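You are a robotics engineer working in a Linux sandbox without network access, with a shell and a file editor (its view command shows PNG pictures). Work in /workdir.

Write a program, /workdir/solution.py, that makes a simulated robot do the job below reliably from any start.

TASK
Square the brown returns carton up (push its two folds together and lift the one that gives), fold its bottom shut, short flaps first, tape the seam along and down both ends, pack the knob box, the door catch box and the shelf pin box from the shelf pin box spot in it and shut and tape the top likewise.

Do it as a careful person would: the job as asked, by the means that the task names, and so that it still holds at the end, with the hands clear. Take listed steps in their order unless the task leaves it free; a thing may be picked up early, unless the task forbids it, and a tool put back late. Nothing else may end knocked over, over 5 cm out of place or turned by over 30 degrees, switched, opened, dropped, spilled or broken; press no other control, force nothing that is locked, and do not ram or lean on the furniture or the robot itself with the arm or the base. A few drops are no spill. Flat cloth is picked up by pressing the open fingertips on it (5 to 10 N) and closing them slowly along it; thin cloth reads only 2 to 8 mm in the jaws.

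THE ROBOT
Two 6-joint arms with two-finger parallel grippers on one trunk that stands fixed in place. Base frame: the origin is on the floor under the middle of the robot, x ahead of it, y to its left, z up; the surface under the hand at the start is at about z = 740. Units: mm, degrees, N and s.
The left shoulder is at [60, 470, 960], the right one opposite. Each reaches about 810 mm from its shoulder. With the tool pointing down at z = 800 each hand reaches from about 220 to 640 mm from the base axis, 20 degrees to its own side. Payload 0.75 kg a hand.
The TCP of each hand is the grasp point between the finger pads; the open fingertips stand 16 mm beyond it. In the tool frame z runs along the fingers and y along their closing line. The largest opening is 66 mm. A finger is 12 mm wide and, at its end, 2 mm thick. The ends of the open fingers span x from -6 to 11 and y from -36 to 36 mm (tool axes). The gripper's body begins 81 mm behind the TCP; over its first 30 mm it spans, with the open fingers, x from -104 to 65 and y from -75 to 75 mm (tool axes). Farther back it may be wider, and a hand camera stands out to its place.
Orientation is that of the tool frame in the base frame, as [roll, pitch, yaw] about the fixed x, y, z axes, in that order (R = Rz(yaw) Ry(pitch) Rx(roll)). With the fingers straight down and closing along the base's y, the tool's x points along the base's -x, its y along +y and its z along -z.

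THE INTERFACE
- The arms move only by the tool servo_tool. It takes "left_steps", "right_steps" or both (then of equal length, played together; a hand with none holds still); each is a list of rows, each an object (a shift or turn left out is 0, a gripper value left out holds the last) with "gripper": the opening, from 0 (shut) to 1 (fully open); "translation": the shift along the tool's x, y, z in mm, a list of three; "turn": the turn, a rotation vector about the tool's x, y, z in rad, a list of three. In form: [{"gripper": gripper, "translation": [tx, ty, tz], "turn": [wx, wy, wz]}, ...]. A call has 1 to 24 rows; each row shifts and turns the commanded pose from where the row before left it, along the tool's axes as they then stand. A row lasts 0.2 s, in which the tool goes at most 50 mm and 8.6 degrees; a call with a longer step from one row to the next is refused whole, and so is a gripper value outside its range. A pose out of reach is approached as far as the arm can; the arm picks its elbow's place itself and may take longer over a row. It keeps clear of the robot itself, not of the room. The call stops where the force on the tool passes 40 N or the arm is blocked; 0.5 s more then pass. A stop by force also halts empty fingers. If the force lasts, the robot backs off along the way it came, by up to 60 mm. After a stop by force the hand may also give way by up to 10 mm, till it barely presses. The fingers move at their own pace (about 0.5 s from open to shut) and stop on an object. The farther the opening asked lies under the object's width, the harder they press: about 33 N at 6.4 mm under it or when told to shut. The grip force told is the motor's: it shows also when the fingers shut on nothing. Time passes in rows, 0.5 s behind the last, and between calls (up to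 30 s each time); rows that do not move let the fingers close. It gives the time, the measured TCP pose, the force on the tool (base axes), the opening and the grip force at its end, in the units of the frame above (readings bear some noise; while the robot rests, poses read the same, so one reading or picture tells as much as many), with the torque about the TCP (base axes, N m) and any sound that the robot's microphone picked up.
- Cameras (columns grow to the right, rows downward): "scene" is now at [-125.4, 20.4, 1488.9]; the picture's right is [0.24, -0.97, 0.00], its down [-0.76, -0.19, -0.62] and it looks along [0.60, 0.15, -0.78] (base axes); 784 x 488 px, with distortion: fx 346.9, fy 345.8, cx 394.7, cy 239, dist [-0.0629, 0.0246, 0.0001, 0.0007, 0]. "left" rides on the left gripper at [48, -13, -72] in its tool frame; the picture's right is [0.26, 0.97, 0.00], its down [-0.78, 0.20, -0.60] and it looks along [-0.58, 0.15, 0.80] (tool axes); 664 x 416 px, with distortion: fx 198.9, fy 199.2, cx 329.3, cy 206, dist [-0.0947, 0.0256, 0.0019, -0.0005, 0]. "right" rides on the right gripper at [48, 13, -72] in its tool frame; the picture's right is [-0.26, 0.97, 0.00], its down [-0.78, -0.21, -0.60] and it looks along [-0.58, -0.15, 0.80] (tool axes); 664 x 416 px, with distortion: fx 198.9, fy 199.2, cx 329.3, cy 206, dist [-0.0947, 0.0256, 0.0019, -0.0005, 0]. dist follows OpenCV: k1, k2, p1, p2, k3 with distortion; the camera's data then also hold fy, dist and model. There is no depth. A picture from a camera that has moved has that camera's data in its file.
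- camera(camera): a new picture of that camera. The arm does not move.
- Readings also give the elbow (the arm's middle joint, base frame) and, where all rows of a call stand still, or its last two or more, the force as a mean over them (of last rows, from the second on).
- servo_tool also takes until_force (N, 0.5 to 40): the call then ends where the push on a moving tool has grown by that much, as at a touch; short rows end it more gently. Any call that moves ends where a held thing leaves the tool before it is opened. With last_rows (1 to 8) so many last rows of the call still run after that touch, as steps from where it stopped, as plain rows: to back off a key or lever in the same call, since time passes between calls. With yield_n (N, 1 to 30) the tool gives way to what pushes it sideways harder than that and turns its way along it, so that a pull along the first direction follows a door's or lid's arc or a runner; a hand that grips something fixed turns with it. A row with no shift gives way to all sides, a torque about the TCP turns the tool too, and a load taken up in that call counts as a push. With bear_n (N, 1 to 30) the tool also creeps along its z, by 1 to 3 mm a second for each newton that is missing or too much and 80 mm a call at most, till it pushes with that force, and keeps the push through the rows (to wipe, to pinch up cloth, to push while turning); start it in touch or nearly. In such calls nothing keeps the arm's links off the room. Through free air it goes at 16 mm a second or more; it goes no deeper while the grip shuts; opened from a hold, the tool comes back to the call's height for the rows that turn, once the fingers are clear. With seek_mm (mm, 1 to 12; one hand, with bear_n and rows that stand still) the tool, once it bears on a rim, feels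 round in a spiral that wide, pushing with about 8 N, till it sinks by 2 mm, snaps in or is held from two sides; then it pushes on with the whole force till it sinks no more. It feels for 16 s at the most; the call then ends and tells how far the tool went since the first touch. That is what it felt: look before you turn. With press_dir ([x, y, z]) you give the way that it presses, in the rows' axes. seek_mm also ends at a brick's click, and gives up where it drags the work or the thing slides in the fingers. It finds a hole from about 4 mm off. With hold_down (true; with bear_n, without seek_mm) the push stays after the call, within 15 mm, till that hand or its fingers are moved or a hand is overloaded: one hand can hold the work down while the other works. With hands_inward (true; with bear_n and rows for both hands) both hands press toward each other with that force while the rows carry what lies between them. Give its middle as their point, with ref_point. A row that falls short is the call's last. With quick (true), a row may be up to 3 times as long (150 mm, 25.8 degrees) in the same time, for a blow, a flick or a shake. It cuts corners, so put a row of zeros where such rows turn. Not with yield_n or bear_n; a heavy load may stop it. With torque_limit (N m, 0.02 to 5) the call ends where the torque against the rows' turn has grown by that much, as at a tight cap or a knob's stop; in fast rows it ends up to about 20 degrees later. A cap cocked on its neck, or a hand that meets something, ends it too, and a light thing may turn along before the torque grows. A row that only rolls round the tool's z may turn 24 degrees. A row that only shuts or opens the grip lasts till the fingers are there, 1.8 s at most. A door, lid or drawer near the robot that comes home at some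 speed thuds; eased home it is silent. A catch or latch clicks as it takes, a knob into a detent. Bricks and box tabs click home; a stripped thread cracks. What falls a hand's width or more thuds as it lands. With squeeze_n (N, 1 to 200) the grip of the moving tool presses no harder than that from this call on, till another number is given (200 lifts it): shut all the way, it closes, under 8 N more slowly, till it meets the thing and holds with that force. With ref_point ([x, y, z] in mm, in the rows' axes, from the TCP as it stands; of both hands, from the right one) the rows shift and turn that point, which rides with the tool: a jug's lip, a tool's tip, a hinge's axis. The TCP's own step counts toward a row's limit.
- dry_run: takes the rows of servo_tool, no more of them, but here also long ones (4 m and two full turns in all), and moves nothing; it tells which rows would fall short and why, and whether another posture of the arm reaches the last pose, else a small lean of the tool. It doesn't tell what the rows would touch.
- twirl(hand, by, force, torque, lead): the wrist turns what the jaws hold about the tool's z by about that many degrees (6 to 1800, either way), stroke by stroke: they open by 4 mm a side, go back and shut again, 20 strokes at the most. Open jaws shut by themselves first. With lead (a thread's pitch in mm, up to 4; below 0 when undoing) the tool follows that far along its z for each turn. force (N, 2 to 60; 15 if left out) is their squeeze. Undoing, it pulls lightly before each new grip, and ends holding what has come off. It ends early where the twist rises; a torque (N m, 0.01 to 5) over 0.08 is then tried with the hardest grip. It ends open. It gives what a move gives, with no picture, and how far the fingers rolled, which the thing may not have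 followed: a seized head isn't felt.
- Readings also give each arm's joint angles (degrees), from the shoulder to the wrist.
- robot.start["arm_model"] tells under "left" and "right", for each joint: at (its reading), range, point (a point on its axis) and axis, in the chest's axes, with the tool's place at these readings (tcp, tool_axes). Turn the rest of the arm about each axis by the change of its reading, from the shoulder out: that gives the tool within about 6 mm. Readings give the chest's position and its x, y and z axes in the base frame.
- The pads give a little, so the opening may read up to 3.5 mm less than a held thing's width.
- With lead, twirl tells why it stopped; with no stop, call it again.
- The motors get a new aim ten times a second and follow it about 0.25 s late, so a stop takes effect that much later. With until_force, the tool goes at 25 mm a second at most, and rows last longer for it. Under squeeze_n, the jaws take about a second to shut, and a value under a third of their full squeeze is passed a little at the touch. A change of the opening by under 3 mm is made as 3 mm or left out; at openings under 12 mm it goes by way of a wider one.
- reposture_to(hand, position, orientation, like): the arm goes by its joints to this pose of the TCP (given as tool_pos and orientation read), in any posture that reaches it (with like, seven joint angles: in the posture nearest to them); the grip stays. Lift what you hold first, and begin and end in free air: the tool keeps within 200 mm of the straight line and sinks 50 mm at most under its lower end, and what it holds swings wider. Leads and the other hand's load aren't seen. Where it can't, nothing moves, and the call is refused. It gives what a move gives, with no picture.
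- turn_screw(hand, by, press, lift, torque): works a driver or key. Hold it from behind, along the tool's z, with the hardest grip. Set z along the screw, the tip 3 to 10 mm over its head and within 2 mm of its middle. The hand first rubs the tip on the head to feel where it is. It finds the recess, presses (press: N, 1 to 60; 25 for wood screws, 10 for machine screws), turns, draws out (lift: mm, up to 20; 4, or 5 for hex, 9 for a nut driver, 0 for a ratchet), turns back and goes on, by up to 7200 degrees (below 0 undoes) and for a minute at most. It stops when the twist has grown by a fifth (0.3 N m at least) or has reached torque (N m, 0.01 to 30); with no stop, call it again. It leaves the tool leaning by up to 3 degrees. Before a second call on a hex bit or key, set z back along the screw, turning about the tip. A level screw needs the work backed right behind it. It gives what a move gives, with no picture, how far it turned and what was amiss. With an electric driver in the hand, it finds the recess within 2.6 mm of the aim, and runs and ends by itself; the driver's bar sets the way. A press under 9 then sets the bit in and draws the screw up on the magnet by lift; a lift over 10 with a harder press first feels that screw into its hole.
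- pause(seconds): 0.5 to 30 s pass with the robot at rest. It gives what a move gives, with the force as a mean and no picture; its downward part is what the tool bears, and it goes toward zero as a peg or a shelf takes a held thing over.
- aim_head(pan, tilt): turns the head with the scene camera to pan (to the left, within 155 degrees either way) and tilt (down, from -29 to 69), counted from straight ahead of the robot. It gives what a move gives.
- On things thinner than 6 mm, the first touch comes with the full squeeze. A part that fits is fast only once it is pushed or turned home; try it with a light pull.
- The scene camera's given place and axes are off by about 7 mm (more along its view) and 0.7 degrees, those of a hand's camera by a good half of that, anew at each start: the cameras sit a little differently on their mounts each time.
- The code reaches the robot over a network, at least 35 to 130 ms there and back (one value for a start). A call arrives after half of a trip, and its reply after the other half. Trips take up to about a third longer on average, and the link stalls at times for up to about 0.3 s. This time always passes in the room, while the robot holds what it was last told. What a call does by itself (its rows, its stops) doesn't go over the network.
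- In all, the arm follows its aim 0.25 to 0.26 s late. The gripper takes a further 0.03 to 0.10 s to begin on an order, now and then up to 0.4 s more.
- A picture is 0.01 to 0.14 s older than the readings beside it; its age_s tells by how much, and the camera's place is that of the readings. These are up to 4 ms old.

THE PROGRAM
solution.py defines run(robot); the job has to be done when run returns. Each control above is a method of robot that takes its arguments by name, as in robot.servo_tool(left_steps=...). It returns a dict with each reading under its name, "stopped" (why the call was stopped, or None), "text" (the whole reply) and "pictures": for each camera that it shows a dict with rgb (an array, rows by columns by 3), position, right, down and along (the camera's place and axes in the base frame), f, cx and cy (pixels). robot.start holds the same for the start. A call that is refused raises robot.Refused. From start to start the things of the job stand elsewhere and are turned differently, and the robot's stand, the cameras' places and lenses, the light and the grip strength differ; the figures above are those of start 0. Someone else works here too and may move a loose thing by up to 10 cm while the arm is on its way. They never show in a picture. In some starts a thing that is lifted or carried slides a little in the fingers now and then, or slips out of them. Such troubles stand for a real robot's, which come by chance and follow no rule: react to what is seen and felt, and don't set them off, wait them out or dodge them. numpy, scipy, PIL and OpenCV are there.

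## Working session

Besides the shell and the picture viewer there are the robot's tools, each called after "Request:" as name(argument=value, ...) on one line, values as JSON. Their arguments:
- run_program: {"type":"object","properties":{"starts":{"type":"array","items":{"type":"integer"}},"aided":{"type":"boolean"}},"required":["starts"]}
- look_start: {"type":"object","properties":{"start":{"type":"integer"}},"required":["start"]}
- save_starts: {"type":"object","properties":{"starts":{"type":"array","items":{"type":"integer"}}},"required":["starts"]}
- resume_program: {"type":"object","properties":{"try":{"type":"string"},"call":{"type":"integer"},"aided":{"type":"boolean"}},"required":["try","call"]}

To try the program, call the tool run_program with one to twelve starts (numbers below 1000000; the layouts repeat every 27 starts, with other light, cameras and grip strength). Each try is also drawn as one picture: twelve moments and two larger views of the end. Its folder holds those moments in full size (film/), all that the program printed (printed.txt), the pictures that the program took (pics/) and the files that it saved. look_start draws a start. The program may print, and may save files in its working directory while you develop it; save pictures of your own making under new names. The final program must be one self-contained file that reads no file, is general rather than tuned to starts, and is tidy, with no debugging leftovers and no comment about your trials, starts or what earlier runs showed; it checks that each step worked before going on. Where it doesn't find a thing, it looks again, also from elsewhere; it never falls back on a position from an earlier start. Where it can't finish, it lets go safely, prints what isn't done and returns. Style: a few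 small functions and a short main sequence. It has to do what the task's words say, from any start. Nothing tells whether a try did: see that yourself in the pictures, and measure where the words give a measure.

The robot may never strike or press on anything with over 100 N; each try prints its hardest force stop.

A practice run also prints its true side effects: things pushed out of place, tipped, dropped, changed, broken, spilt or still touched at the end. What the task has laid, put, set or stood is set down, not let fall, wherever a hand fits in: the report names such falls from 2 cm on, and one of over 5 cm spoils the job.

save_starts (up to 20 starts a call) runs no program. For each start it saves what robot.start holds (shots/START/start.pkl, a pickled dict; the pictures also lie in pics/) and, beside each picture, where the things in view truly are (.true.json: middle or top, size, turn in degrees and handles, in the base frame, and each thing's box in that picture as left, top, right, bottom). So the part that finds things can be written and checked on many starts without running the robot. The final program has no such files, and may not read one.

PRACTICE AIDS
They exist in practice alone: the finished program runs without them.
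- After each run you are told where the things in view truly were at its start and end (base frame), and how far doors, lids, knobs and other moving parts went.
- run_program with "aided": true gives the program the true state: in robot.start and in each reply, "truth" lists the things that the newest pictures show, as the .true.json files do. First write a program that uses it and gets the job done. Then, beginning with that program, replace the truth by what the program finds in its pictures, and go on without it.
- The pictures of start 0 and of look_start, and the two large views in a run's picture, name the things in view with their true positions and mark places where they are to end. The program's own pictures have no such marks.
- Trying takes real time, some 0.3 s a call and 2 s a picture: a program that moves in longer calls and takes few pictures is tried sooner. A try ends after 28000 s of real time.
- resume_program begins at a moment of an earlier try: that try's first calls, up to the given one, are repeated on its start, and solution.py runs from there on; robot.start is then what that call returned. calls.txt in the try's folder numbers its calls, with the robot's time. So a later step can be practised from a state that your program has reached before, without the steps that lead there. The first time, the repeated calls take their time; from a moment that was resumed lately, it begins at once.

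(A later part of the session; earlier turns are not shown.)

View /workdir/pics/all0.png

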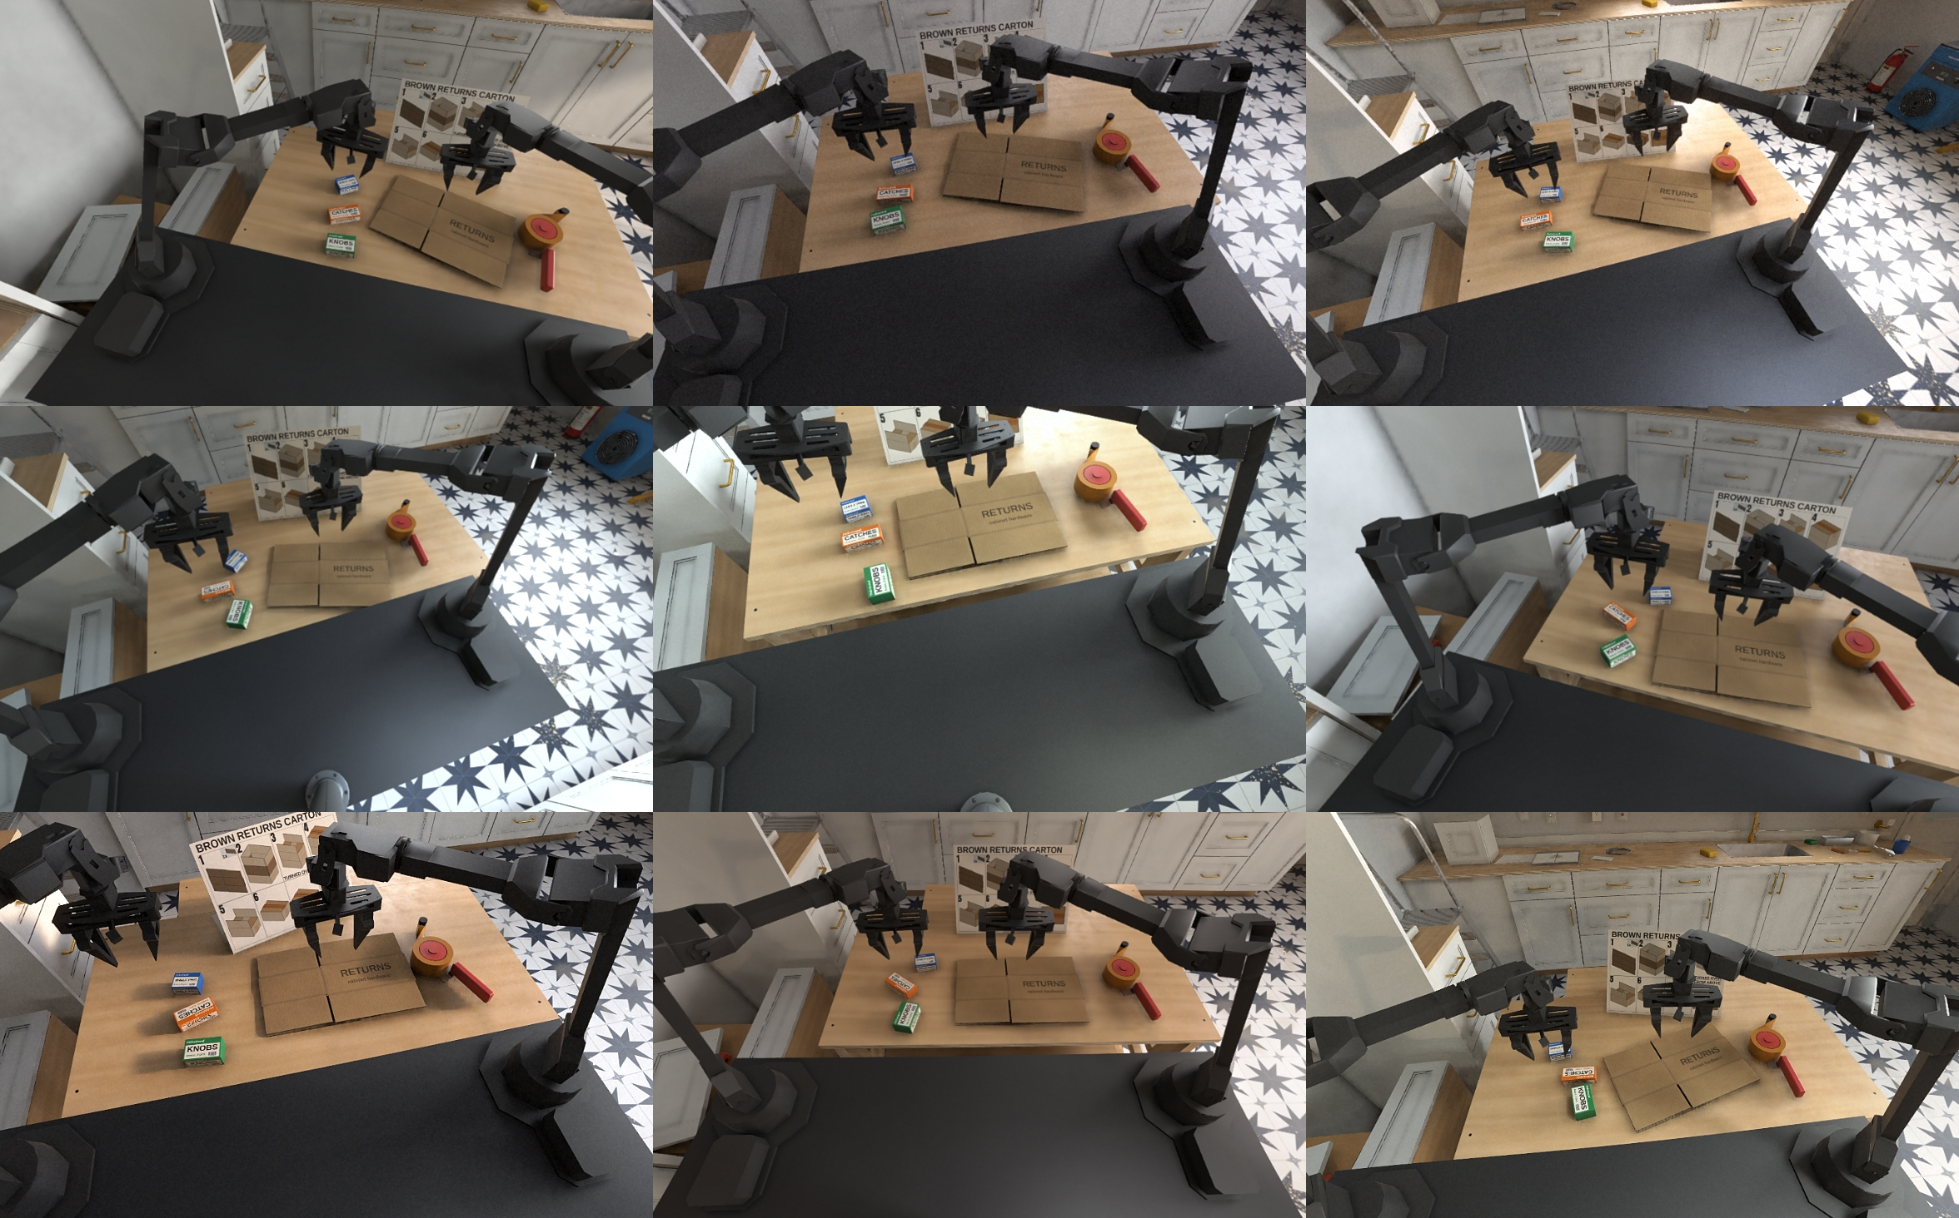

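```bash
cd /workdir; cat > solution.py <<'EOF'
import numpy as np, time, json
from scipy.spatial.transform import Rotation as Rot

def pose(r,h):
    return np.array(r[h+'_tool_pos']), Rot.from_euler('xyz',r[h+'_orientation'],degrees=True).as_matrix()

def run(robot):
    print([a for a in dir(robot) if not a.startswith('__')])
    r=robot.start
    print(json.dumps(r.get('truth')))
    t=time.time()
    r=robot.servo_tool(right_steps=[{'translation':[0,-40,-10]}]*8,left_steps=[{'translation':[0,30,-10]}]*8)
    print(time.time()-t, r['text'], list(r.keys()), list(r['pictures'].keys()))
    for i in range(3):
        t=time.time()
        r=robot.servo_tool(right_steps=[{'translation':[0,0,0]}]*2)
        print(time.time()-t, r['text'])
    r=robot.aim_head(pan=-14,tilt=36)
    print(r['text'], list(r['pictures'].keys()))
    t=time.time()
    r=robot.camera(camera='scene')
    print(time.time()-t,r['text'], list(r.keys()))
    r=robot.camera(camera='right')
    r=robot.dry_run(right_steps=[{'translation':[-600,0,0]}])
    print(r)
EOF
```

```text
(no output)
```

Request:
run_program(starts=[25], aided=true)

```text
start 25: the program ran to its end; ended at 6 s after 8 calls; force stops 0; side effects: none; picture: runs/003_start25/film.png
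truly, at the start (base frame, mm): knob box middle [308.0, 162.0, 759.0], turned 34.0 degrees; brown returns carton inside top [365.0, -105.0, 828.0], turned -90.0 degrees; door catch box middle [406.0, 102.0, 755.0], turned 98.0 degrees; shelf pin box middle [520.0, 120.0, 757.0], turned -81.0 degrees; brown returns carton back wall middle [410.0, -275.0, 752.0], turned to 178.0 degrees (shut 90.0, open 0.0); brown returns carton back bottom flap middle [316.0, -275.0, 752.0], turned to 0.0 degrees (shut 90.0, open 0.0); brown returns carton back top flap middle [504.0, -275.0, 752.0], turned to 0.0 degrees (shut 90.0, open 0.0); brown returns carton left wall middle [410.0, -70.0, 749.0], turned to 2.0 degrees (shut 90.0, open 0.0); brown returns carton front bottom flap middle [316.0, -105.0, 742.0], turned to 0.0 degrees (shut 90.0, open 0.0); brown returns carton front top flap middle [504.0, -105.0, 742.0], turned to 0.0 degrees (shut 90.0, open 0.0); brown returns carton left bottom flap middle [320.0, -70.0, 749.0], turned to 0.0 degrees (shut 90.0, open 0.0); brown returns carton left top flap middle [500.0, -70.0, 749.0], turned to 0.0 degrees (shut 90.0, open 0.0); red tape gun middle [420.0, -550.0, 769.0], turned 10.0 degrees; carton leaflet middle [780.0, -190.0, 873.0], turned -90.0 degrees
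truly, at the end (base frame, mm): knob box middle [308.0, 162.0, 759.0], turned 34.0 degrees; brown returns carton inside top [365.0, -105.0, 828.0], turned -90.0 degrees; door catch box middle [406.0, 102.0, 755.0], turned 98.0 degrees; shelf pin box middle [520.0, 120.0, 757.0], turned -81.0 degrees; red tape gun middle [420.0, -550.0, 769.0], turned 10.0 degrees; brown returns carton right wall middle [410.0, -310.0, 745.0], turned to 2.0 degrees (shut 90.0, open 0.0); brown returns carton right bottom flap middle [320.0, -310.0, 745.0], turned to -0.0 degrees (shut 90.0, open 0.0); brown returns carton back wall middle [410.0, -275.0, 752.0], turned to 178.0 degrees (shut 90.0, open 0.0); brown returns carton back bottom flap middle [316.0, -275.0, 752.0], turned to 0.0 degrees (shut 90.0, open 0.0); brown returns carton back top flap middle [504.0, -275.0, 752.0], turned to 0.0 degrees (shut 90.0, open 0.0)
truly, parts that move: brown returns carton back wall turns from 90 (shut) to 0 (open) degrees: 178 at the start, 178 to 178 on the way, 178 at the end; brown returns carton back bottom flap turns from 90 (shut) to 0 (open) degrees: 0 at the start, 0 to 0 on the way, 0 at the end; brown returns carton back top flap turns from 90 (shut) to 0 (open) degrees: 0 at the start, 0 to 0 on the way, 0 at the end; brown returns carton left wall turns from 90 (shut) to 0 (open) degrees: 2 at the start, 2 to 2 on the way, 2 at the end; brown returns carton front bottom flap turns from 90 (shut) to 0 (open) degrees: 0 at the start, 0 to 0 on the way, 0 at the end; brown returns carton front top flap turns from 90 (shut) to 0 (open) degrees: 0 at the start, 0 to 0 on the way, 0 at the end; brown returns carton left bottom flap turns from 90 (shut) to 0 (open) degrees: 0 at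 the start, 0 to 0 on the way, 0 at the end; brown returns carton left top flap turns from 90 (shut) to 0 (open) degrees: 0 at the start, 0 to 0 on the way, 0 at the end
ripper_force: 0.1
right_joint angles: [-10.2, -1.4, 0.0, 93.0, 0.5, 89.1, -10.3]
right_elbow: [111.9, -479.0, 1261.0]
chest position: [0.1, -0.0, 959.9]
chest axes: [[1.0, 0.0, 0.0], [0.0, 1.0, 0.0], [0.0, 0.0, 1.0]]
head pan, tilt: [-14.0, 35.9] []
1.4856154918670654 taken ['stopped', 'text', 'taken', 'truth', 'pictures']
{'stopped': None, 'text': 'right hand would fall short: row 1 (row 1: the arm is stretched; short by 420.0 mm and 0.0 degrees; no clear posture reaches the last pose from here)', 'right hand would fall short': 'row 1 (row 1: the arm is stretched; short by 420.0 mm and 0.0 degrees; no clear posture reaches the last pose from here)', 'truth': [{'name': 'knob box', 'centre': [308.0, 162.0, 759.0], 'size': [85.0, 55.0, 38.0], 'yaw': 34.0, 'tilt': 0, 'foot_top_z': [740.0, 778.0]}, {'name': 'brown returns carton inside', 'top': [365.0, -105.0, 828.0], 'size': [228.0, 158.0], 'yaw': -90.0}, {'name': 'door catch box', 'centre': [406.0, 102.0, 755.0], 'size': [100.0, 45.0, 30.0], 'yaw': 98.0, 'tilt': 0, 'foot_top_z': [740.0, 770.0]}, {'name': 'shelf pin box', 'centre': [520.0, 120.0, 757.0], 'size': [70.0, 50.0, 34.0], 'yaw': -81.0, 'tilt': 0, 'foot_top_z': [740.0, 774.0]}, {'name': 'red tape gun', 'centre': [420.0, -550.0, 769.0], 'size': [307.0, 125.0, 58.0], 'yaw': 10.0, 'tilt': 0, 'foot_top_z': [740.0, 798.0], 'handles': [[331.0, -583.0, 769.0]]}, {'name': 'brown returns carton right wall', 'centre': [410.0, -310.0, 745.0], 'moves': 'turns', 'axis': [-1.0, 0.0, 0.0], 'pivot': [410.0, -225.0, 743.0], 'now': 2.0, 'shut_open': [90.0, 0.0]}, {'name': 'brown returns carton right bottom flap', 'centre':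 [320.0, -310.0, 745.0], 'handles': [[285.0, -283.0, 744.0]], 'moves': 'turns', 'axis': [0.0, 1.0, -0.03], 'pivot': [363.0, -310.0, 745.0], 'now': -0.0, 'shut_open': [90.0, 0.0]}, {'name': 'brown returns carton back wall', 'centre': [410.0, -275.0, 752.0], 'moves': 'turns', 'axis': [-1.0, 0.0, 0.0], 'pivot': [410.0, -395.0, 750.0], 'now': 178.0, 'shut_open': [90.0, 0.0]}, {'name': 'brown returns carton back bottom flap', 'centre': [316.0, -275.0, 752.0], 'handles': [[281.0, -314.0, 752.0]], 'moves': 'turns', 'axis': [0.0, -1.0, 0.0], 'pivot': [359.0, -275.0, 752.0], 'now': 0.0, 'shut_open': [90.0, 0.0]}, {'name': 'brown returns carton back top flap', 'centre': [504.0, -275.0, 752.0], 'handles': [[539.0, -275.0, 752.0]], 'moves': 'turns', 'axis': [0.0, 1.0, 0.0], 'pivot': [461.0, -275.0, 752.0], 'now': 0.0, 'shut_open': [90.0, 0.0]}], 'pictures': {}}
```

```bash
cd /workdir; ls runs/* runs/*/*; cut -c1-400 runs/003_start25/printed.txt | grep -v chest | head -80; cat runs/003_start25/calls.txt | cut -c1-300
```

```text
runs/003_start25/calls.txt
runs/003_start25/film.png
runs/003_start25/printed.txt
runs/003_start25/solution.py

runs/003_start25:
calls.txt
film
film.png
pics
printed.txt
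solution.py

runs/003_start25/film:
00_0s.png
01_0s.png
02_5s.png
03_5s.png
04_5s.png
05_5s.png
06_6s.png
07_6s.png
08_6s.png
09_6s.png
10_6s.png
11_6s.png

runs/003_start25/pics:
000_left.json
000_left.png
000_right.json
000_right.png
000_scene.json
000_scene.png
007_scene.json
007_scene.png
008_right.json
008_right.png
['Refused', '_answer', '_n', 'start']
[{"name": "knob box", "centre": [308.0, 162.0, 759.0], "size": [85.0, 55.0, 38.0], "yaw": 34.0, "tilt": 0, "foot_top_z": [740.0, 778.0]}, {"name": "brown returns carton inside", "top": [365.0, -105.0, 828.0], "size": [228.0, 158.0], "yaw": -90.0}, {"name": "door catch box", "centre": [406.0, 102.0, 755.0], "size": [100.0, 45.0, 30.0], "yaw": 98.0, "tilt": 0, "foot_top_z": [740.0, 770.0]}, {"name":
1.484297513961792 t: 2.2
left_tool_pos: [279.8, 318.7, 1135.9]
left_orientation: [179.6, -0.7, 179.9]
left_wrist_force: [6.0, -4.5, 5.4]
left_ft_torque: [-0.07, -0.2, 0.03]
left_grip_width: 66.1
left_gripper_force: 0.1
left_joint angles: [34.5, -15.3, 0.0, 91.7, 0.1, 104.5, 34.4]
left_elbow: [42.1, 482.1, 1265.0]
right_tool_pos: [404.5, -528.5, 1051.6]
right_orientation: [179.4, -0.7, -179.9]
right_wrist_force: [-4.7, 0.5, -4.8]
right_ft_torque: [-0.04, -0.23, -0.02]
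right_grip_width: 66.1
right_gripper_force: 0.1
right_joint angles: [-9.9, -1.4, 0.0, 93.3, 0.5, 88.9, -10.1]
right_elbow: [111.9, -479.0, 1261.0]
left joints allow a turn about the tool's z of: [210.0, -140.0]
right joints allow a turn about the tool's z of: [180.0, -160.0]
head pan, tilt: [-1.0, 52.4] ['stopped', 'text', 't', 'left_tool_pos', 'left_orientation', 'left_wrist_force', 'left_ft_torque', 'left_grip_width', 'left_gripper_force', 'left_joint angles', 'left_elbow', 'right_tool_pos', 'right_orientation', 'right_wrist_force', 'right_ft_torque', 'right_grip_width', 'right_gripper_force', 'right_joint angles', 'right_elbow', "left joints allow a turn about the 
0.614797830581665 t: 3.1
left_tool_pos: [279.8, 319.9, 1136.1]
left_orientation: [179.5, -0.8, 180.0]
left_wrist_force: [6.5, -5.1, 5.0]
left_mean force: [5.88, -4.85, 4.57]
left_ft_torque: [-0.05, -0.22, 0.04]
left_grip_width: 66.1
left_gripper_force: 0.1
left_joint angles: [34.3, -15.4, 0.0, 91.8, 0.1, 104.6, 34.3]
left_elbow: [41.8, 483.0, 1264.9]
right_tool_pos: [404.5, -529.7, 1052.5]
right_orientation: [179.3, -0.7, -179.9]
right_wrist_force: [-4.0, 1.7, -3.9]
right_mean force: [-4.56, 1.64, -4.32]
right_ft_torque: [-0.1, -0.19, -0.03]
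right_grip_width: 66.1
right_gripper_force: 0.0
right_joint angles: [-10.1, -1.4, 0.0, 93.1, 0.5, 89.1, -10.3]
right_elbow: [111.9, -479.0, 1261.0]
right joints allow a turn about the tool's z of: [180.0, -160.0]
head pan, tilt: [-1.0, 52.4]
0.6067864894866943 t: 4.1
left_tool_pos: [279.7, 320.1, 1136.0]
left_orientation: [179.5, -0.8, 180.0]
left_wrist_force: [5.7, -4.7, 3.9]
left_mean force: [5.67, -5.11, 4.14]
left_ft_torque: [-0.09, -0.16, 0.06]
left_grip_width: 66.1
left_gripper_force: 0.1
left_joint angles: [34.3, -15.4, 0.0, 91.8, 0.1, 104.6, 34.2]
left_elbow: [41.8, 483.0, 1264.9]
right_tool_pos: [404.6, -529.7, 1052.8]
right_orientation: [179.4, -0.6, -179.9]
right_wrist_force: [-3.9, 0.3, -3.6]
right_mean force: [-3.86, 1.47, -3.74]
right_ft_torque: [-0.08, -0.15, -0.01]
right_grip_width: 66.1
right_gripper_force: 0.0
right_joint angles: [-10.1, -1.4, 0.0, 93.0, 0.5, 89.1, -10.3]
right_elbow: [111.9, -479.0, 1261.0]
right joints allow a turn about the tool's z of: [180.0, -160.0]
head pan, tilt: [-1.0, 52.4]
0.6046392917633057 t: 5.0
left_tool_pos: [279.5, 320.2, 1135.9]
left_orientation: [179.5, -0.8, 180.0]
left_wrist_force: [5.2, -4.0, 3.0]
left_mean force: [5.82, -4.41, 3.36]
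left_ft_torque: [-0.05, -0.19, 0.0]
left_grip_width: 66.1
left_gripper_force: 0.1
left_joint angles: [34.3, -15.4, 0.0, 91.8, 0.1, 104.6, 34.2]
left_elbow: [40.8, 483.1, 1265.0]
right_tool_pos: [404.7, -529.8, 1052.9]
right_orientation: [179.4, -0.6, -179.9]
right_wrist_force: [-3.2, 1.6, -3.2]
right_mean force: [-3.34, 0.93, -3.47]
right_ft_torque: [-0.09, -0.15, -0.02]
right_grip_width: 66.1
1 2.2 s servo_tool
2 3.1 s servo_tool
3 4.1 s servo_tool
4 5.0 s servo_tool
5 6.3 s aim_head
6 6.3 s camera
7 6.4 s camera
8 6.5 s dry_run
```

View /workdir/runs/003_start25/film.png

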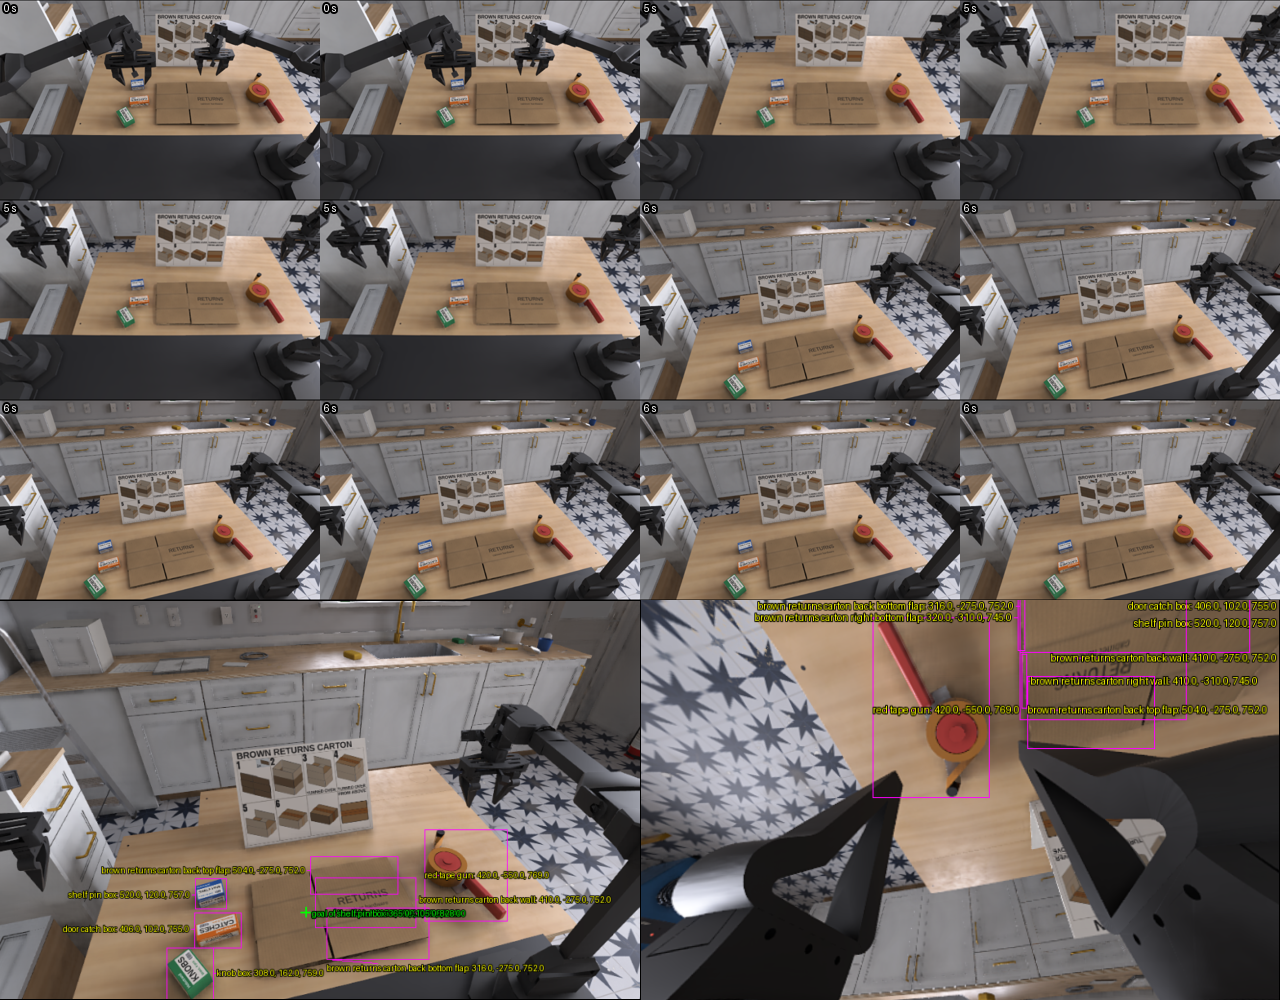

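```bash
mkdir -p /workdir/dev; cd /workdir/dev; cat > lib0.py <<'EOF'
import numpy as np, time, json, pickle, cv2
from scipy.spatial.transform import Rotation as Rot

np.set_printoptions(precision=1, suppress=True, linewidth=200)
def V(*a): return np.array(a, float)
def unit(v): return np.asarray(v, float)/np.linalg.norm(v)
def rot(axis, deg): return Rot.from_rotvec(unit(axis)*np.radians(deg)).as_matrix()
X,Y,Z=np.eye(3)
def frame(z, y=None, x=None):
    z=unit(z)
    if y is None: y=np.cross(z,x)
    y=unit(y-np.dot(y,z)*z)
    return np.column_stack([np.cross(y,z),y,z])
DOWN=frame(-Z,Y)
def pose(r,h):
    return np.array(r[h+'_tool_pos']), Rot.from_euler('xyz',r[h+'_orientation'],degrees=True).as_matrix()

class Rig:
    def __init__(s, robot):
        s.robot=robot; s.r=robot.start; s.log=[]
        s.cmd={h:pose(s.r,h) for h in ('left','right')}
        s.truth={}; s.note(s.r); s.n=0
    def note(s,r):
        for t in r.get('truth') or []: s.truth[t['name'].replace('brown returns ','')]=t
    def call(s,name,**k):
        r=getattr(s.robot,name)(**k); s.n+=1
        if 'left_tool_pos' in r: s.r=r
        s.note(r)
        s.log.append((name,k,{a:b for a,b in r.items() if a!='pictures'},dict(s.cmd)))
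        return r
    def save(s): pickle.dump(s.log,open('log.pkl','wb'))
    def pic(s,c): return s.call('camera',camera=c)['pictures'][c]
    def at(s,h): return pose(s.r,h)
    def go(s, speed=150, wspeed=35, grip=None, tag='', settle=0, **k):
        paths={h:k.pop(h) for h in ('left','right') if h in k}
        paths={h:(p if isinstance(p,list) else [p]) for h,p in paths.items()}
        cur={h:s.cmd[h] for h in paths}; seq={h:[] for h in paths}
        for i in range(len(next(iter(paths.values())))):
            n=1; tg={}
            for h in paths:
                p,R=paths[h][i]
                p=cur[h][0] if p is None else np.array(p,float); R=cur[h][1] if R is None else R
                w=Rot.from_matrix(cur[h][1].T@R).as_rotvec(); tg[h]=(p,R,w)
                n=max(n,int(np.ceil(np.linalg.norm(p-cur[h][0])/(speed*.2)-1e-6)),int(np.ceil(np.degrees(np.linalg.norm(w))/(wspeed*.2)-1e-6)))
            for h in paths:
                p,R,w=tg[h]
                for j in range(1,n+1):
                    seq[h].append((cur[h][0]+(p-cur[h][0])*j/n, cur[h][1]@Rot.from_rotvec(w*j/n).as_matrix()))
                cur[h]=(p,R)
        for h in paths: seq[h]+= [seq[h][-1]]*settle
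        N=len(next(iter(seq.values())))
        for a in range(0,N,24):
            args={}
            for h in paths:
                rows=[]; p0,R0=s.cmd[h]
                for p,R in seq[h][a:a+24]:
                    row={'translation':(R0.T@(p-p0)).tolist(),'turn':Rot.from_matrix(R0.T@R).as_rotvec().tolist()}
                    g=grip.get(h) if isinstance(grip,dict) else grip
                    if g is not None: row['gripper']=g
                    rows.append(row); p0,R0=p,R
                args[h+'_steps']=rows; s.cmd[h]=(p0,R0)
            r=s.call('servo_tool',**args,**k)
            if r['stopped']: break
        s.report(paths,tag)
        if r['stopped']:
            for h in paths: s.cmd[h]=s.at(h)
        return r
    def report(s,hs,tag=''):
        r=s.r
        for h in hs:
            p,R=s.at(h); pc,Rc=s.cmd[h]
            print(f"#{s.n} t{r['t']} {tag} {h[0]} p{p} e{p-pc} a{np.degrees(Rot.from_matrix(R@Rc.T).as_rotvec())} F{np.array(r.get(h+'_mean force',r[h+'_wrist_force']))} g{r[h+'_grip_width']} q{np.round(np.delete(r[h+'_joint angles'],2)).astype(int)}")
        known=('stopped','text','t','truth','pictures','chest','head pan')
        ex={a:b for a,b in r.items() if not a.startswith(('left_','right_','chest','head pan','left joints allow','right joints allow')) and a not in known}
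        if r['stopped'] or ex: print('    ',r['stopped'],ex)
CAM={'left':(V(48,-13,-72),np.column_stack([unit([.26,.97,0]),unit([-.78,.2,-.6]),unit([-.58,.15,.8])])),
     'right':(V(48,13,-72),np.column_stack([unit([-.26,.97,0]),unit([-.78,-.21,-.6]),unit([-.58,-.15,.8])]))}
EOF
cat > kin.py <<'EOF'
import pickle, numpy as np
from lib0 import *
d=pickle.load(open('/workdir/shots/25/start.pkl','rb'))
AM=d['arm_model']
def fk(h,q):
    m=AM[h]; R=np.eye(3); t=np.zeros(3); pts=[]; axs=[]
    for i in range(7):
        a=np.array(m['axis'][i]); p=np.array(m['point'][i])
        pts.append(R@p+t+V(0,0,960)); axs.append(R@a)
        if np.linalg.norm(a)<.5: continue
        Ri=rot(a,q[i]-m['at'][i]); t=t+R@(p-Ri@p); R=R@Ri
    return R@np.array(m['tcp'])+t+V(0,0,960), R@np.array(m['tool_axes']).T, np.array(pts), np.array(axs)
if __name__=='__main__':
    np.set_printoptions(precision=2)
    for h in AM:
        print(h); 
        for x in fk(h,np.zeros(7)): print(x)
        print(fk(h,AM[h]['at'])[1], pose(d,h)[1])
    print(fk('right',[-10.1, -1.4, 0.0, 93.0, 0.5, 89.1, -10.3])[:2])
    print(fk('left',[34.3, -15.4, 0.0, 91.8, 0.1, 104.6, 34.2])[:2])
EOF
python3 kin.py
```

```text
left
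[ 119.61  469.93 1759.65]
[[ 1.  0. -0.]
 [-0.  1. -0.]
 [ 0.  0.  1.]]
[[  60.    470.    912.  ]
 [  60.    470.    960.  ]
 [  60.    470.    960.  ]
 [ 119.6   470.01 1260.01]
 [ 119.58  470.   1460.01]
 [ 119.61  469.97 1559.93]
 [ 119.64  469.99 1664.64]]
[[ 0.  0. -1.]
 [ 0.  1.  0.]
 [ 0.  0.  0.]
 [ 0.  1.  0.]
 [-0.  0. -1.]
 [ 0.  1.  0.]
 [-0.  0. -1.]]
[[-1.    0.   -0.01]
 [ 0.    1.    0.01]
 [ 0.01  0.01 -1.  ]] [[-1.    0.   -0.01]
 [ 0.    1.    0.01]
 [ 0.01  0.01 -1.  ]]
right
[ 119.46 -469.98 1759.78]
[[ 1. -0. -0.]
 [ 0.  1. -0.]
 [ 0.  0.  1.]]
[[  60.   -470.    911.9 ]
 [  60.   -470.    960.  ]
 [  60.   -470.    960.  ]
 [ 119.5  -470.   1260.  ]
 [ 119.48 -470.03 1459.99]
 [ 119.56 -470.03 1560.07]
 [ 119.56 -470.02 1664.77]]
[[ 0.  0.  1.]
 [ 0.  1.  0.]
 [ 0.  0.  0.]
 [ 0.  1. -0.]
 [-0. -0.  1.]
 [-0.  1.  0.]
 [-0. -0.  1.]]
[[-1.   -0.   -0.01]
 [-0.    1.   -0.01]
 [ 0.01 -0.01 -1.  ]] [[-1.   -0.   -0.01]
 [-0.    1.   -0.01]
 [ 0.01 -0.01 -1.  ]]
(array([ 404.65, -529.57, 1053.25]), array([[-1.  , -0.  , -0.01],
       [-0.  ,  1.  ,  0.01],
       [ 0.01,  0.01, -1.  ]]))
(array([ 279.4 ,  319.87, 1135.89]), array([[-1.  ,  0.  , -0.01],
       [ 0.  ,  1.  ,  0.01],
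       [ 0.01,  0.01, -1.  ]]))
```

```bash
cd /workdir/dev; cat >> lib0.py <<'EOF'
LO=V(-175,-104,2,-175,-105,-175); HI=V(175,70,178,175,126,175)
def ik(h,p,R):
    sg=-1 if h=='left' else 1
    w=p-199.7*R[:,2]-V(60,-470*sg,960)
    q1=np.arctan2(w[1],w[0]); r=np.hypot(w[0],w[1]); L1=np.hypot(59.5,300); a0=np.arctan2(59.5,300); L2=300
    D=np.hypot(r,w[2]); c=(D*D-L1*L1-L2*L2)/(2*L1*L2)
    if abs(c)>1: return []
    e=np.arccos(c); q2=np.arctan2(r,w[2])-np.arctan2(L2*np.sin(e),L1+L2*c)-a0; q3=e+a0
    M=(rot(Z,np.degrees(q1))@rot(Y,np.degrees(q2+q3))).T@R
    out=[]
    for s5 in (1,-1):
        q5=s5*np.arccos(np.clip(M[2,2],-1,1)); q4=np.arctan2(s5*M[1,2],s5*M[0,2]); q6=np.arctan2(s5*M[2,1],-s5*M[2,0])
        out.append(np.degrees([sg*q1,q2,q3,sg*q4,q5,sg*q6]))
    return out
def margin(q): return min((q-LO).min(),(HI-q).min())
def campose(h,pos,target,up=Z):
    z=unit(target-pos); x=unit(np.cross(z,up)); C=np.column_stack([x,np.cross(z,x),z])
    R=Rot.from_matrix(C@CAM[h][1].T).as_matrix()
    return pos-R@CAM[h][0],R
EOF
cat > mk.sh <<'EOF'
#!/bin/bash
cd /workdir/dev; cat "$@" > ../solution.py; python3 -m py_compile ../solution.py
EOF
chmod +x mk.sh
cat > e1.py <<'EOF'
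def run(robot):
    g=Rig(robot)
    g.call('aim_head',pan=-14,tilt=45)
    g.go(left=(V(300,330,1080),DOWN),right=(V(400,-250,1050),DOWN))
    for y in (-100,-280):
        for z in (970,860):
            P=campose('right',V(560,y,z+40),V(720,y,z-70),-Z)
            print(P[0],ik('right',*P))
            g.go(right=P); g.pic('right')
    g.go(right=(V(400,-400,1000),DOWN))
    g.pic('scene')
    for pos,tg,up in [(V(440,-540,900),V(450,-540,740),-X),(V(510,-540,880),V(540,-540,740),-X),(V(480,-400,880),V(480,-540,790),-Z),(V(480,-680,880),V(480,-540,790),-Z)]:
        P=campose('right',pos,tg,up)
        print(P[0],ik('right',*P))
        g.go(right=[(P[0]+V(0,0,70),P[1]),P]); g.pic('right'); g.pic('scene')
        g.go(right=(P[0]+V(0,0,70),P[1]))
    g.save()
EOF
python3 -c "
from lib0 import *
for y in (-100,-280):
    for z in (970,860):
        P=campose('right',V(560,y,z+40),V(720,y,z-70),-Z); print(P[0],P[1][:,2],ik('right',*P))
for pos,tg,up in [(V(440,-540,900),V(450,-540,740),-X),(V(510,-540,880),V(540,-540,740),-X),(V(480,-400,880),V(480,-540,790),-Z),(V(480,-680,880),V(480,-540,790),-Z)]:
        P=campose('right',pos,tg,up)
        print(P[0],P[1][:,2],ik('right',*P))
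"
```

```text
[ 630.3 -100.4  957.8] [ 0.3 -0.  -0.9] []
[ 630.3 -100.4  847.8] [ 0.3 -0.  -0.9] []
[ 630.3 -280.4  957.8] [ 0.3 -0.  -0.9] [array([20.6, 40.6, 49.7, -7. , 72.1,  6.8]), array([  20.6,   40.6,   49.7,  173. ,  -72.1, -173.2])]
[ 630.3 -280.4  847.8] [ 0.3 -0.  -0.9] [array([20.6, 45.3, 62.6, -8.1, 54.8,  9.4]), array([  20.6,   45.3,   62.6,  171.9,  -54.8, -170.6])]
[ 442.3 -540.4  812.5] [-0.5 -0.  -0.8] [array([ -8.1,  42. ,  81.1,  -4.5,  89.8, -21.7]), array([ -8.1,  42. ,  81.1, 175.5, -89.8, 158.3])]
[ 525.2 -540.4  793.8] [-0.4 -0.  -0.9] [array([ -7.3,  53.3,  59.4,  -3.2,  91.7, -21.6]), array([ -7.3,  53.3,  59.4, 176.8, -91.7, 158.4])]
[ 479.6 -471.8  830. ] [-0.  -0.4 -0.9] [array([  9.2,  26.8, 100.9, -24. ,  58.2,  98.2]), array([  9.2,  26.8, 100.9, 156. , -58.2, -81.8])]
[ 480.4 -608.2  830. ] [ 0.   0.4 -0.9] [array([ -26.4,   33.5,   88.8,   19.9,   68.3, -140.4]), array([ -26.4,   33.5,   88.8, -160.1,  -68.3,   39.6])]
```

```bash
cd /workdir/dev; cat > e1.py <<'EOF'
def run(robot):
    g=Rig(robot)
    g.call('aim_head',pan=-14,tilt=45)
    g.go(left=(V(300,330,1080),DOWN),right=(V(400,-250,1050),DOWN))
    for y,z in ((-90,960),(-90,860),(-280,860),(-280,960)):
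        P=campose('right',V(570,y,z+20),V(720,y,z-10),-Z)
        g.go(right=P); g.pic('right')
    g.go(right=(V(400,-400,1000),DOWN))
    g.pic('scene')
    for pos,tg,up in [(V(400,-540,930),V(450,-540,740),-X),(V(490,-540,910),V(540,-540,740),-X),(V(480,-400,860),V(480,-540,790),-Z),(V(480,-690,860),V(480,-540,790),-Z)]:
        P=campose('right',pos,tg,up)
        g.go(right=[(V(480,-540,930),DOWN),(P[0]+V(0,0,70),P[1]),P]); g.pic('right'); g.pic('scene')
        g.go(right=(P[0]+V(0,0,70),P[1]))
    g.go(right=[(V(480,-540,930),DOWN),(V(400,-100,950),DOWN)])
    P=campose('left',V(400,150,1050),V(400,-100,1020),-Z)
    g.go(left=P); g.pic('left')
    g.go(right=(None,rot(Z,90)@DOWN)); g.pic('left')
    g.go(right=(None,None),grip=0); g.pic('left'); g.pic('right')
    g.save()
EOF
./mk.sh lib0.py e1.py
```

```text
(no output)
```

Request:
run_program(starts=[25], aided=true)

```text
start 25: the program ran to its end; ended at 52 s after 38 calls; force stops 0; side effects: none; picture: runs/004_start25/film.png
truly, at the start (base frame, mm): knob box middle [308.0, 162.0, 759.0], turned 34.0 degrees; brown returns carton inside top [365.0, -105.0, 828.0], turned -90.0 degrees; door catch box middle [406.0, 102.0, 755.0], turned 98.0 degrees; shelf pin box middle [520.0, 120.0, 757.0], turned -81.0 degrees; brown returns carton back wall middle [410.0, -275.0, 752.0], turned to 178.0 degrees (shut 90.0, open 0.0); brown returns carton back bottom flap middle [316.0, -275.0, 752.0], turned to 0.0 degrees (shut 90.0, open 0.0); brown returns carton back top flap middle [504.0, -275.0, 752.0], turned to 0.0 degrees (shut 90.0, open 0.0); brown returns carton left wall middle [410.0, -70.0, 749.0], turned to 2.0 degrees (shut 90.0, open 0.0); brown returns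 carton front bottom flap middle [316.0, -105.0, 742.0], turned to 0.0 degrees (shut 90.0, open 0.0); brown returns carton front top flap middle [504.0, -105.0, 742.0], turned to 0.0 degrees (shut 90.0, open 0.0); brown returns carton left bottom flap middle [320.0, -70.0, 749.0], turned to 0.0 degrees (shut 90.0, open 0.0); brown returns carton left top flap middle [500.0, -70.0, 749.0], turned to 0.0 degrees (shut 90.0, open 0.0); red tape gun middle [420.0, -550.0, 769.0], turned 10.0 degrees; carton leaflet middle [780.0, -190.0, 873.0], turned -90.0 degrees
truly, at the end (base frame, mm): knob box middle [308.0, 162.0, 759.0], turned 34.0 degrees; brown returns carton inside top [365.0, -105.0, 828.0], turned -90.0 degrees; door catch box middle [406.0, 102.0, 755.0], turned 98.0 degrees; shelf pin box middle [520.0, 120.0, 757.0], turned -81.0 degrees; brown returns carton left wall middle [410.0, -70.0, 749.0], turned to 2.0 degrees (shut 90.0, open 0.0); brown returns carton left bottom flap middle [320.0, -70.0, 749.0], turned to 0.0 degrees (shut 90.0, open 0.0); brown returns carton front bottom flap middle [316.0, -105.0, 742.0], turned to 0.0 degrees (shut 90.0, open 0.0); brown returns carton left top flap middle [500.0, -70.0, 749.0], turned to 0.0 degrees (shut 90.0, open 0.0); brown returns carton front top flap middle [504.0, -105.0, 742.0], turned to 0.0 degrees (shut 90.0, open 0.0); brown returns carton back wall middle [410.0, -275.0, 752.0], turned to 178.0 degrees (shut 90.0, open 0.0); brown returns carton back bottom flap middle [316.0, -275.0, 752.0], turned to 0.0 degrees (shut 90.0, open 0.0); brown returns carton back top flap middle [504.0, -275.0, 752.0], turned to 0.0 degrees (shut 90.0, open 0.0); carton leaflet middle [780.0, -190.0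, 873.0], turned -90.0 degrees
truly, parts that move: brown returns carton back wall turns from 90 (shut) to 0 (open) degrees: 178 at the start, 178 to 178 on the way, 178 at the end; brown returns carton back bottom flap turns from 90 (shut) to 0 (open) degrees: 0 at the start, 0 to 0 on the way, 0 at the end; brown returns carton back top flap turns from 90 (shut) to 0 (open) degrees: 0 at the start, 0 to 0 on the way, 0 at the end; brown returns carton left wall turns from 90 (shut) to 0 (open) degrees: 2 at the start, 2 to 2 on the way, 2 at the end; brown returns carton front bottom flap turns from 90 (shut) to 0 (open) degrees: 0 at the start, 0 to 0 on the way, 0 at the end; brown returns carton front top flap turns from 90 (shut) to 0 (open) degrees: 0 at the start, 0 to 0 on the way, 0 at the end; brown returns carton left bottom flap turns from 90 (shut) to 0 (open) degrees: 0 at the start, 0 to 0 on the way, 0 at the end; brown returns carton left top flap turns from 90 (shut) to 0 (open) degrees: 0 at the start, 0 to 0 on the way, 0 at the end
 e[ 2.6 -2.5 -3.1] a[-0.3  0.5 -0.1] F[ 6.6 -5.   4. ] g66.1 q[ 30 -14 102   0  92  30]
#2 t3.7  r p[ 401.7 -249.6 1038.1] e[  1.7   0.4 -11.9] a[-0.8  1.4  0.2] F[ 0.4  1.6 -6. ] g66.1 q[33 10 81  0 90 33]
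#3 t6.5  r p[ 636.3 -103.6  970. ] e[-18.8 -13.2  10.3] a[ 0.8  3.5 -1.1] F[-3.2 -3.3  0.4] g66.1 q[ 39  62  14 -24  74  26]
     None {'right hand out of reach, approached as far as the arm can': 'row 11 (row 11: the arm is stretched; short by 24.0 mm and 3.0 degrees)'}
#5 t8.0  r p[ 631.3 -102.4  858.6] e[-23.8 -12.   -1.1] a[ 0.   4.1 -1.3] F[9.3 7.6 0.4] g66.1 q[ 40  58  41 -30  54  38]
#7 t10.0  r p[ 624.5 -289.3  847.2] e[-30.6  -8.9 -12.5] a[-0.2  5.  -1.2] F[10.   5.7 -4.5] g66.1 q[ 22  37  85 -32  27  34]
#9 t11.4  r p[ 630.2 -290.5  942.7] e[-24.9 -10.1 -17. ] a[-0.2  5.3 -0.9] F[ 1.   2.  -4.8] g66.1 q[ 22  30  78 -22  41  20]
#11 t14.0  r p[ 383.1 -405.4 1011.7] e[-16.9  -5.4  11.7] a[ 0.7  3.4 -1. ] F[7.8 2.4 1.3] g66.1 q[ 10  -3 103   1  83  11]
#13 t17.3  r p[ 389.4 -545.   865.6] e[-29.8  -4.6  21. ] a[ 1.4  2.  -1.2] F[ 1.6 -1.1  2.9] g66.1 q[-11  22 102  -3  80 -24]
#16 t18.6  r p[ 386.8 -545.1  917. ] e[-32.4  -4.7   2.4] a[ 1.7  4.6 -1.1] F[-0.5 -1.1 -5.8] g66.1 q[-11  19  97  -3  91 -25]
#17 t21.3  r p[ 479.7 -546.   842.3] e[-31.9  -5.6  17.1] a[ 1.3  2.4 -1.1] F[ 2.3 -0.2  3.9] g66.1 q[ -9  39  77  -2  87 -23]
#20 t22.6  r p[ 478.8 -545.7  889.3] e[-32.8  -5.3  -5.9] a[ 1.7  5.  -1.1] F[-1.1  0.1 -4.9] g66.1 q[ -9  37  72  -2  97 -23]
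#21 t26.9  r p[ 448.7 -480.8  838.5] e[-30.9  -4.   20.5] a[ 1.5  2.3 -1. ] F[1.9 0.5 2.8] g66.1 q[ 10  24 106 -28  61 102]
#24 t28.2  r p[ 446.  -481.6  888.9] e[-33.6  -4.8   0.9] a[ 1.   4.7 -0.7] F[-0.6  0.9 -5.4] g66.1 q[ 11  19 103 -26  71  96]
#26 t35.5  r p[ 446.9 -615.4  836.1] e[-33.5  -3.3  16. ] a[ 1.   2.5 -0.8] F[ 1.4 -1.1  3.1] g66.1 q[ -32   33   91   24   75 -146]
#29 t36.8  r p[ 445.4 -613.7  884.3] e[-35.   -1.6  -5.8] a[ 2.4  4.5 -0.7] F[-0.3 -0.2 -5.1] g66.1 q[ -32   30   87   24   84 -142]
#31 t44.1  r p[ 379.4 -110.   972.3] e[-20.6 -10.   22.3] a[ 0.5  2.6 -1.1] F[-7.6 -9.  -3.5] g66.1 q[48 26 69  2 86 48]
#32 t47.9  l p[ 399.1   66.3 1038.4] e[-1.2  2.7  2. ] a[-0.1  0.1  0. ] F[-8.5  4.4 -2.5] g66.1 q[ 37  14  87  44  55 -86]
#34 t51.1  r p[ 380.6 -107.6  973.3] e[-19.4  -7.6  23.3] a[ 0.4  2.6 -1.4] F[-7.1 -7.2 -3. ] g66.1 q[ 48  27  68   2  86 -41]
#36 t52.3  r p[ 380.8 -107.3  973.2] e[-19.2  -7.3  23.2] a[ 0.5  2.6 -1.3] F[-2.5 -2.8  0.6] g0.0 q[ 48  27  68   2  86 -41]
```

```bash
cd /workdir; cat > dev/mont.py <<'EOF'
#!/usr/bin/env python3
# mont.py out cols scale [flip] files...
import sys,cv2,numpy as np,os
out,cols,sc=sys.argv[1],int(sys.argv[2]),float(sys.argv[3]); fs=sys.argv[4:]
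crop=None
if fs[0].startswith('crop='): crop=[int(v) for v in fs.pop(0)[5:].split(',')]
ims=[]
for f in fs:
    i=cv2.imread(f)
    if 'right' in f or 'left' in f: i=i[::-1,::-1].copy()
    if crop and ('scene' in f or 'film' in f or len(crop)>4): i=i[crop[1]:crop[3],crop[0]:crop[2]]
    i=cv2.resize(i,None,fx=sc,fy=sc,interpolation=cv2.INTER_CUBIC if sc>1 else cv2.INTER_AREA)
    ims.append(i)
H,W=ims[0].shape[:2]
for k,(i,f) in enumerate(zip(ims,fs)):
    s=min(H/i.shape[0],W/i.shape[1]); i=cv2.resize(i,None,fx=s,fy=s,interpolation=cv2.INTER_AREA)[:H,:W]
    o=np.zeros((H,W,3),np.uint8); o[:i.shape[0],:i.shape[1]]=i
    cv2.putText(o,os.path.basename(f)[:-4],(4,14),0,.5,(0,255,255),1); ims[k]=o
while len(ims)%cols: ims.append(np.zeros((H,W,3),np.uint8))
cv2.imwrite('/workdir/pics/'+out+'.png',np.vstack([np.hstack(ims[r:r+cols]) for r in range(0,len(ims),cols)]))
EOF
chmod +x dev/mont.py; cd runs/004_start25/pics; ls *.png | tr '\n' ' '; /workdir/dev/mont.py m 2 1.4 004_right.png 006_right.png 008_right.png 010_right.png; /workdir/dev/mont.py m2 2 1.4 014_right.png 018_right.png 022_right.png 027_right.png 033_left.png 035_left.png
```

```text
000_left.png 000_right.png 000_scene.png 005_right.png 007_right.png 009_right.png 011_right.png 014_scene.png 016_right.png 017_scene.png 020_right.png 021_scene.png 025_right.png 026_scene.png 031_right.png 032_scene.png 039_left.png 041_left.png 043_left.png 044_right.png [ WARN:0@0.006] global loadsave.cpp:275 findDecoder imread_('004_right.png'): can't open/read file: check file path/integrity
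Traceback (most recent call last):
  File "/workdir/dev/mont.py", line 10, in <module>
    if 'right' in f or 'left' in f: i=i[::-1,::-1].copy()
                                      ~^^^^^^^^^^^
TypeError: 'NoneType' object is not subscriptable
[ WARN:0@0.006] global loadsave.cpp:275 findDecoder imread_('014_right.png'): can't open/read file: check file path/integrity
Traceback (most recent call last):
  File "/workdir/dev/mont.py", line 10, in <module>
    if 'right' in f or 'left' in f: i=i[::-1,::-1].copy()
                                      ~^^^^^^^^^^^
TypeError: 'NoneType' object is not subscriptable
```

View /workdir/pics/m.png

```text
The path /workdir/pics/m.png does not exist. Please provide a valid path.
```

View /workdir/pics/m2.png

```text
The path /workdir/pics/m2.png does not exist. Please provide a valid path.
```

```bash
cd /workdir/runs/004_start25/pics; /workdir/dev/mont.py m 2 1.4 005_right.png 007_right.png 009_right.png 011_right.png; /workdir/dev/mont.py m2 2 1.4 016_right.png 020_right.png 025_right.png 031_right.png 039_left.png 041_left.png; cat ../calls.txt | tr '\n' ';'
```

```text
1 1.2 s aim_head;2 3.7 s servo_tool;3 6.5 s servo_tool;4 6.6 s camera;5 8.0 s servo_tool;6 8.0 s camera;7 10.0 s servo_tool;8 10.1 s camera;9 11.4 s servo_tool;10 11.5 s camera;11 14.0 s servo_tool;12 14.1 s camera;13 17.3 s servo_tool;14 17.3 s camera;15 17.4 s camera;16 18.6 s servo_tool;17 21.3 s servo_tool;18 21.4 s camera;19 21.4 s camera;20 22.6 s servo_tool;21 26.9 s servo_tool;22 27.0 s camera;23 27.1 s camera;24 28.2 s servo_tool;25 33.6 s servo_tool;26 35.5 s servo_tool;27 35.6 s camera;28 35.7 s camera;29 36.8 s servo_tool;30 42.2 s servo_tool;31 44.1 s servo_tool;32 47.9 s servo_tool;33 48.0 s camera;34 51.1 s servo_tool;35 51.2 s camera;36 52.3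 s servo_tool;37 52.4 s camera;38 52.5 s camera;
```

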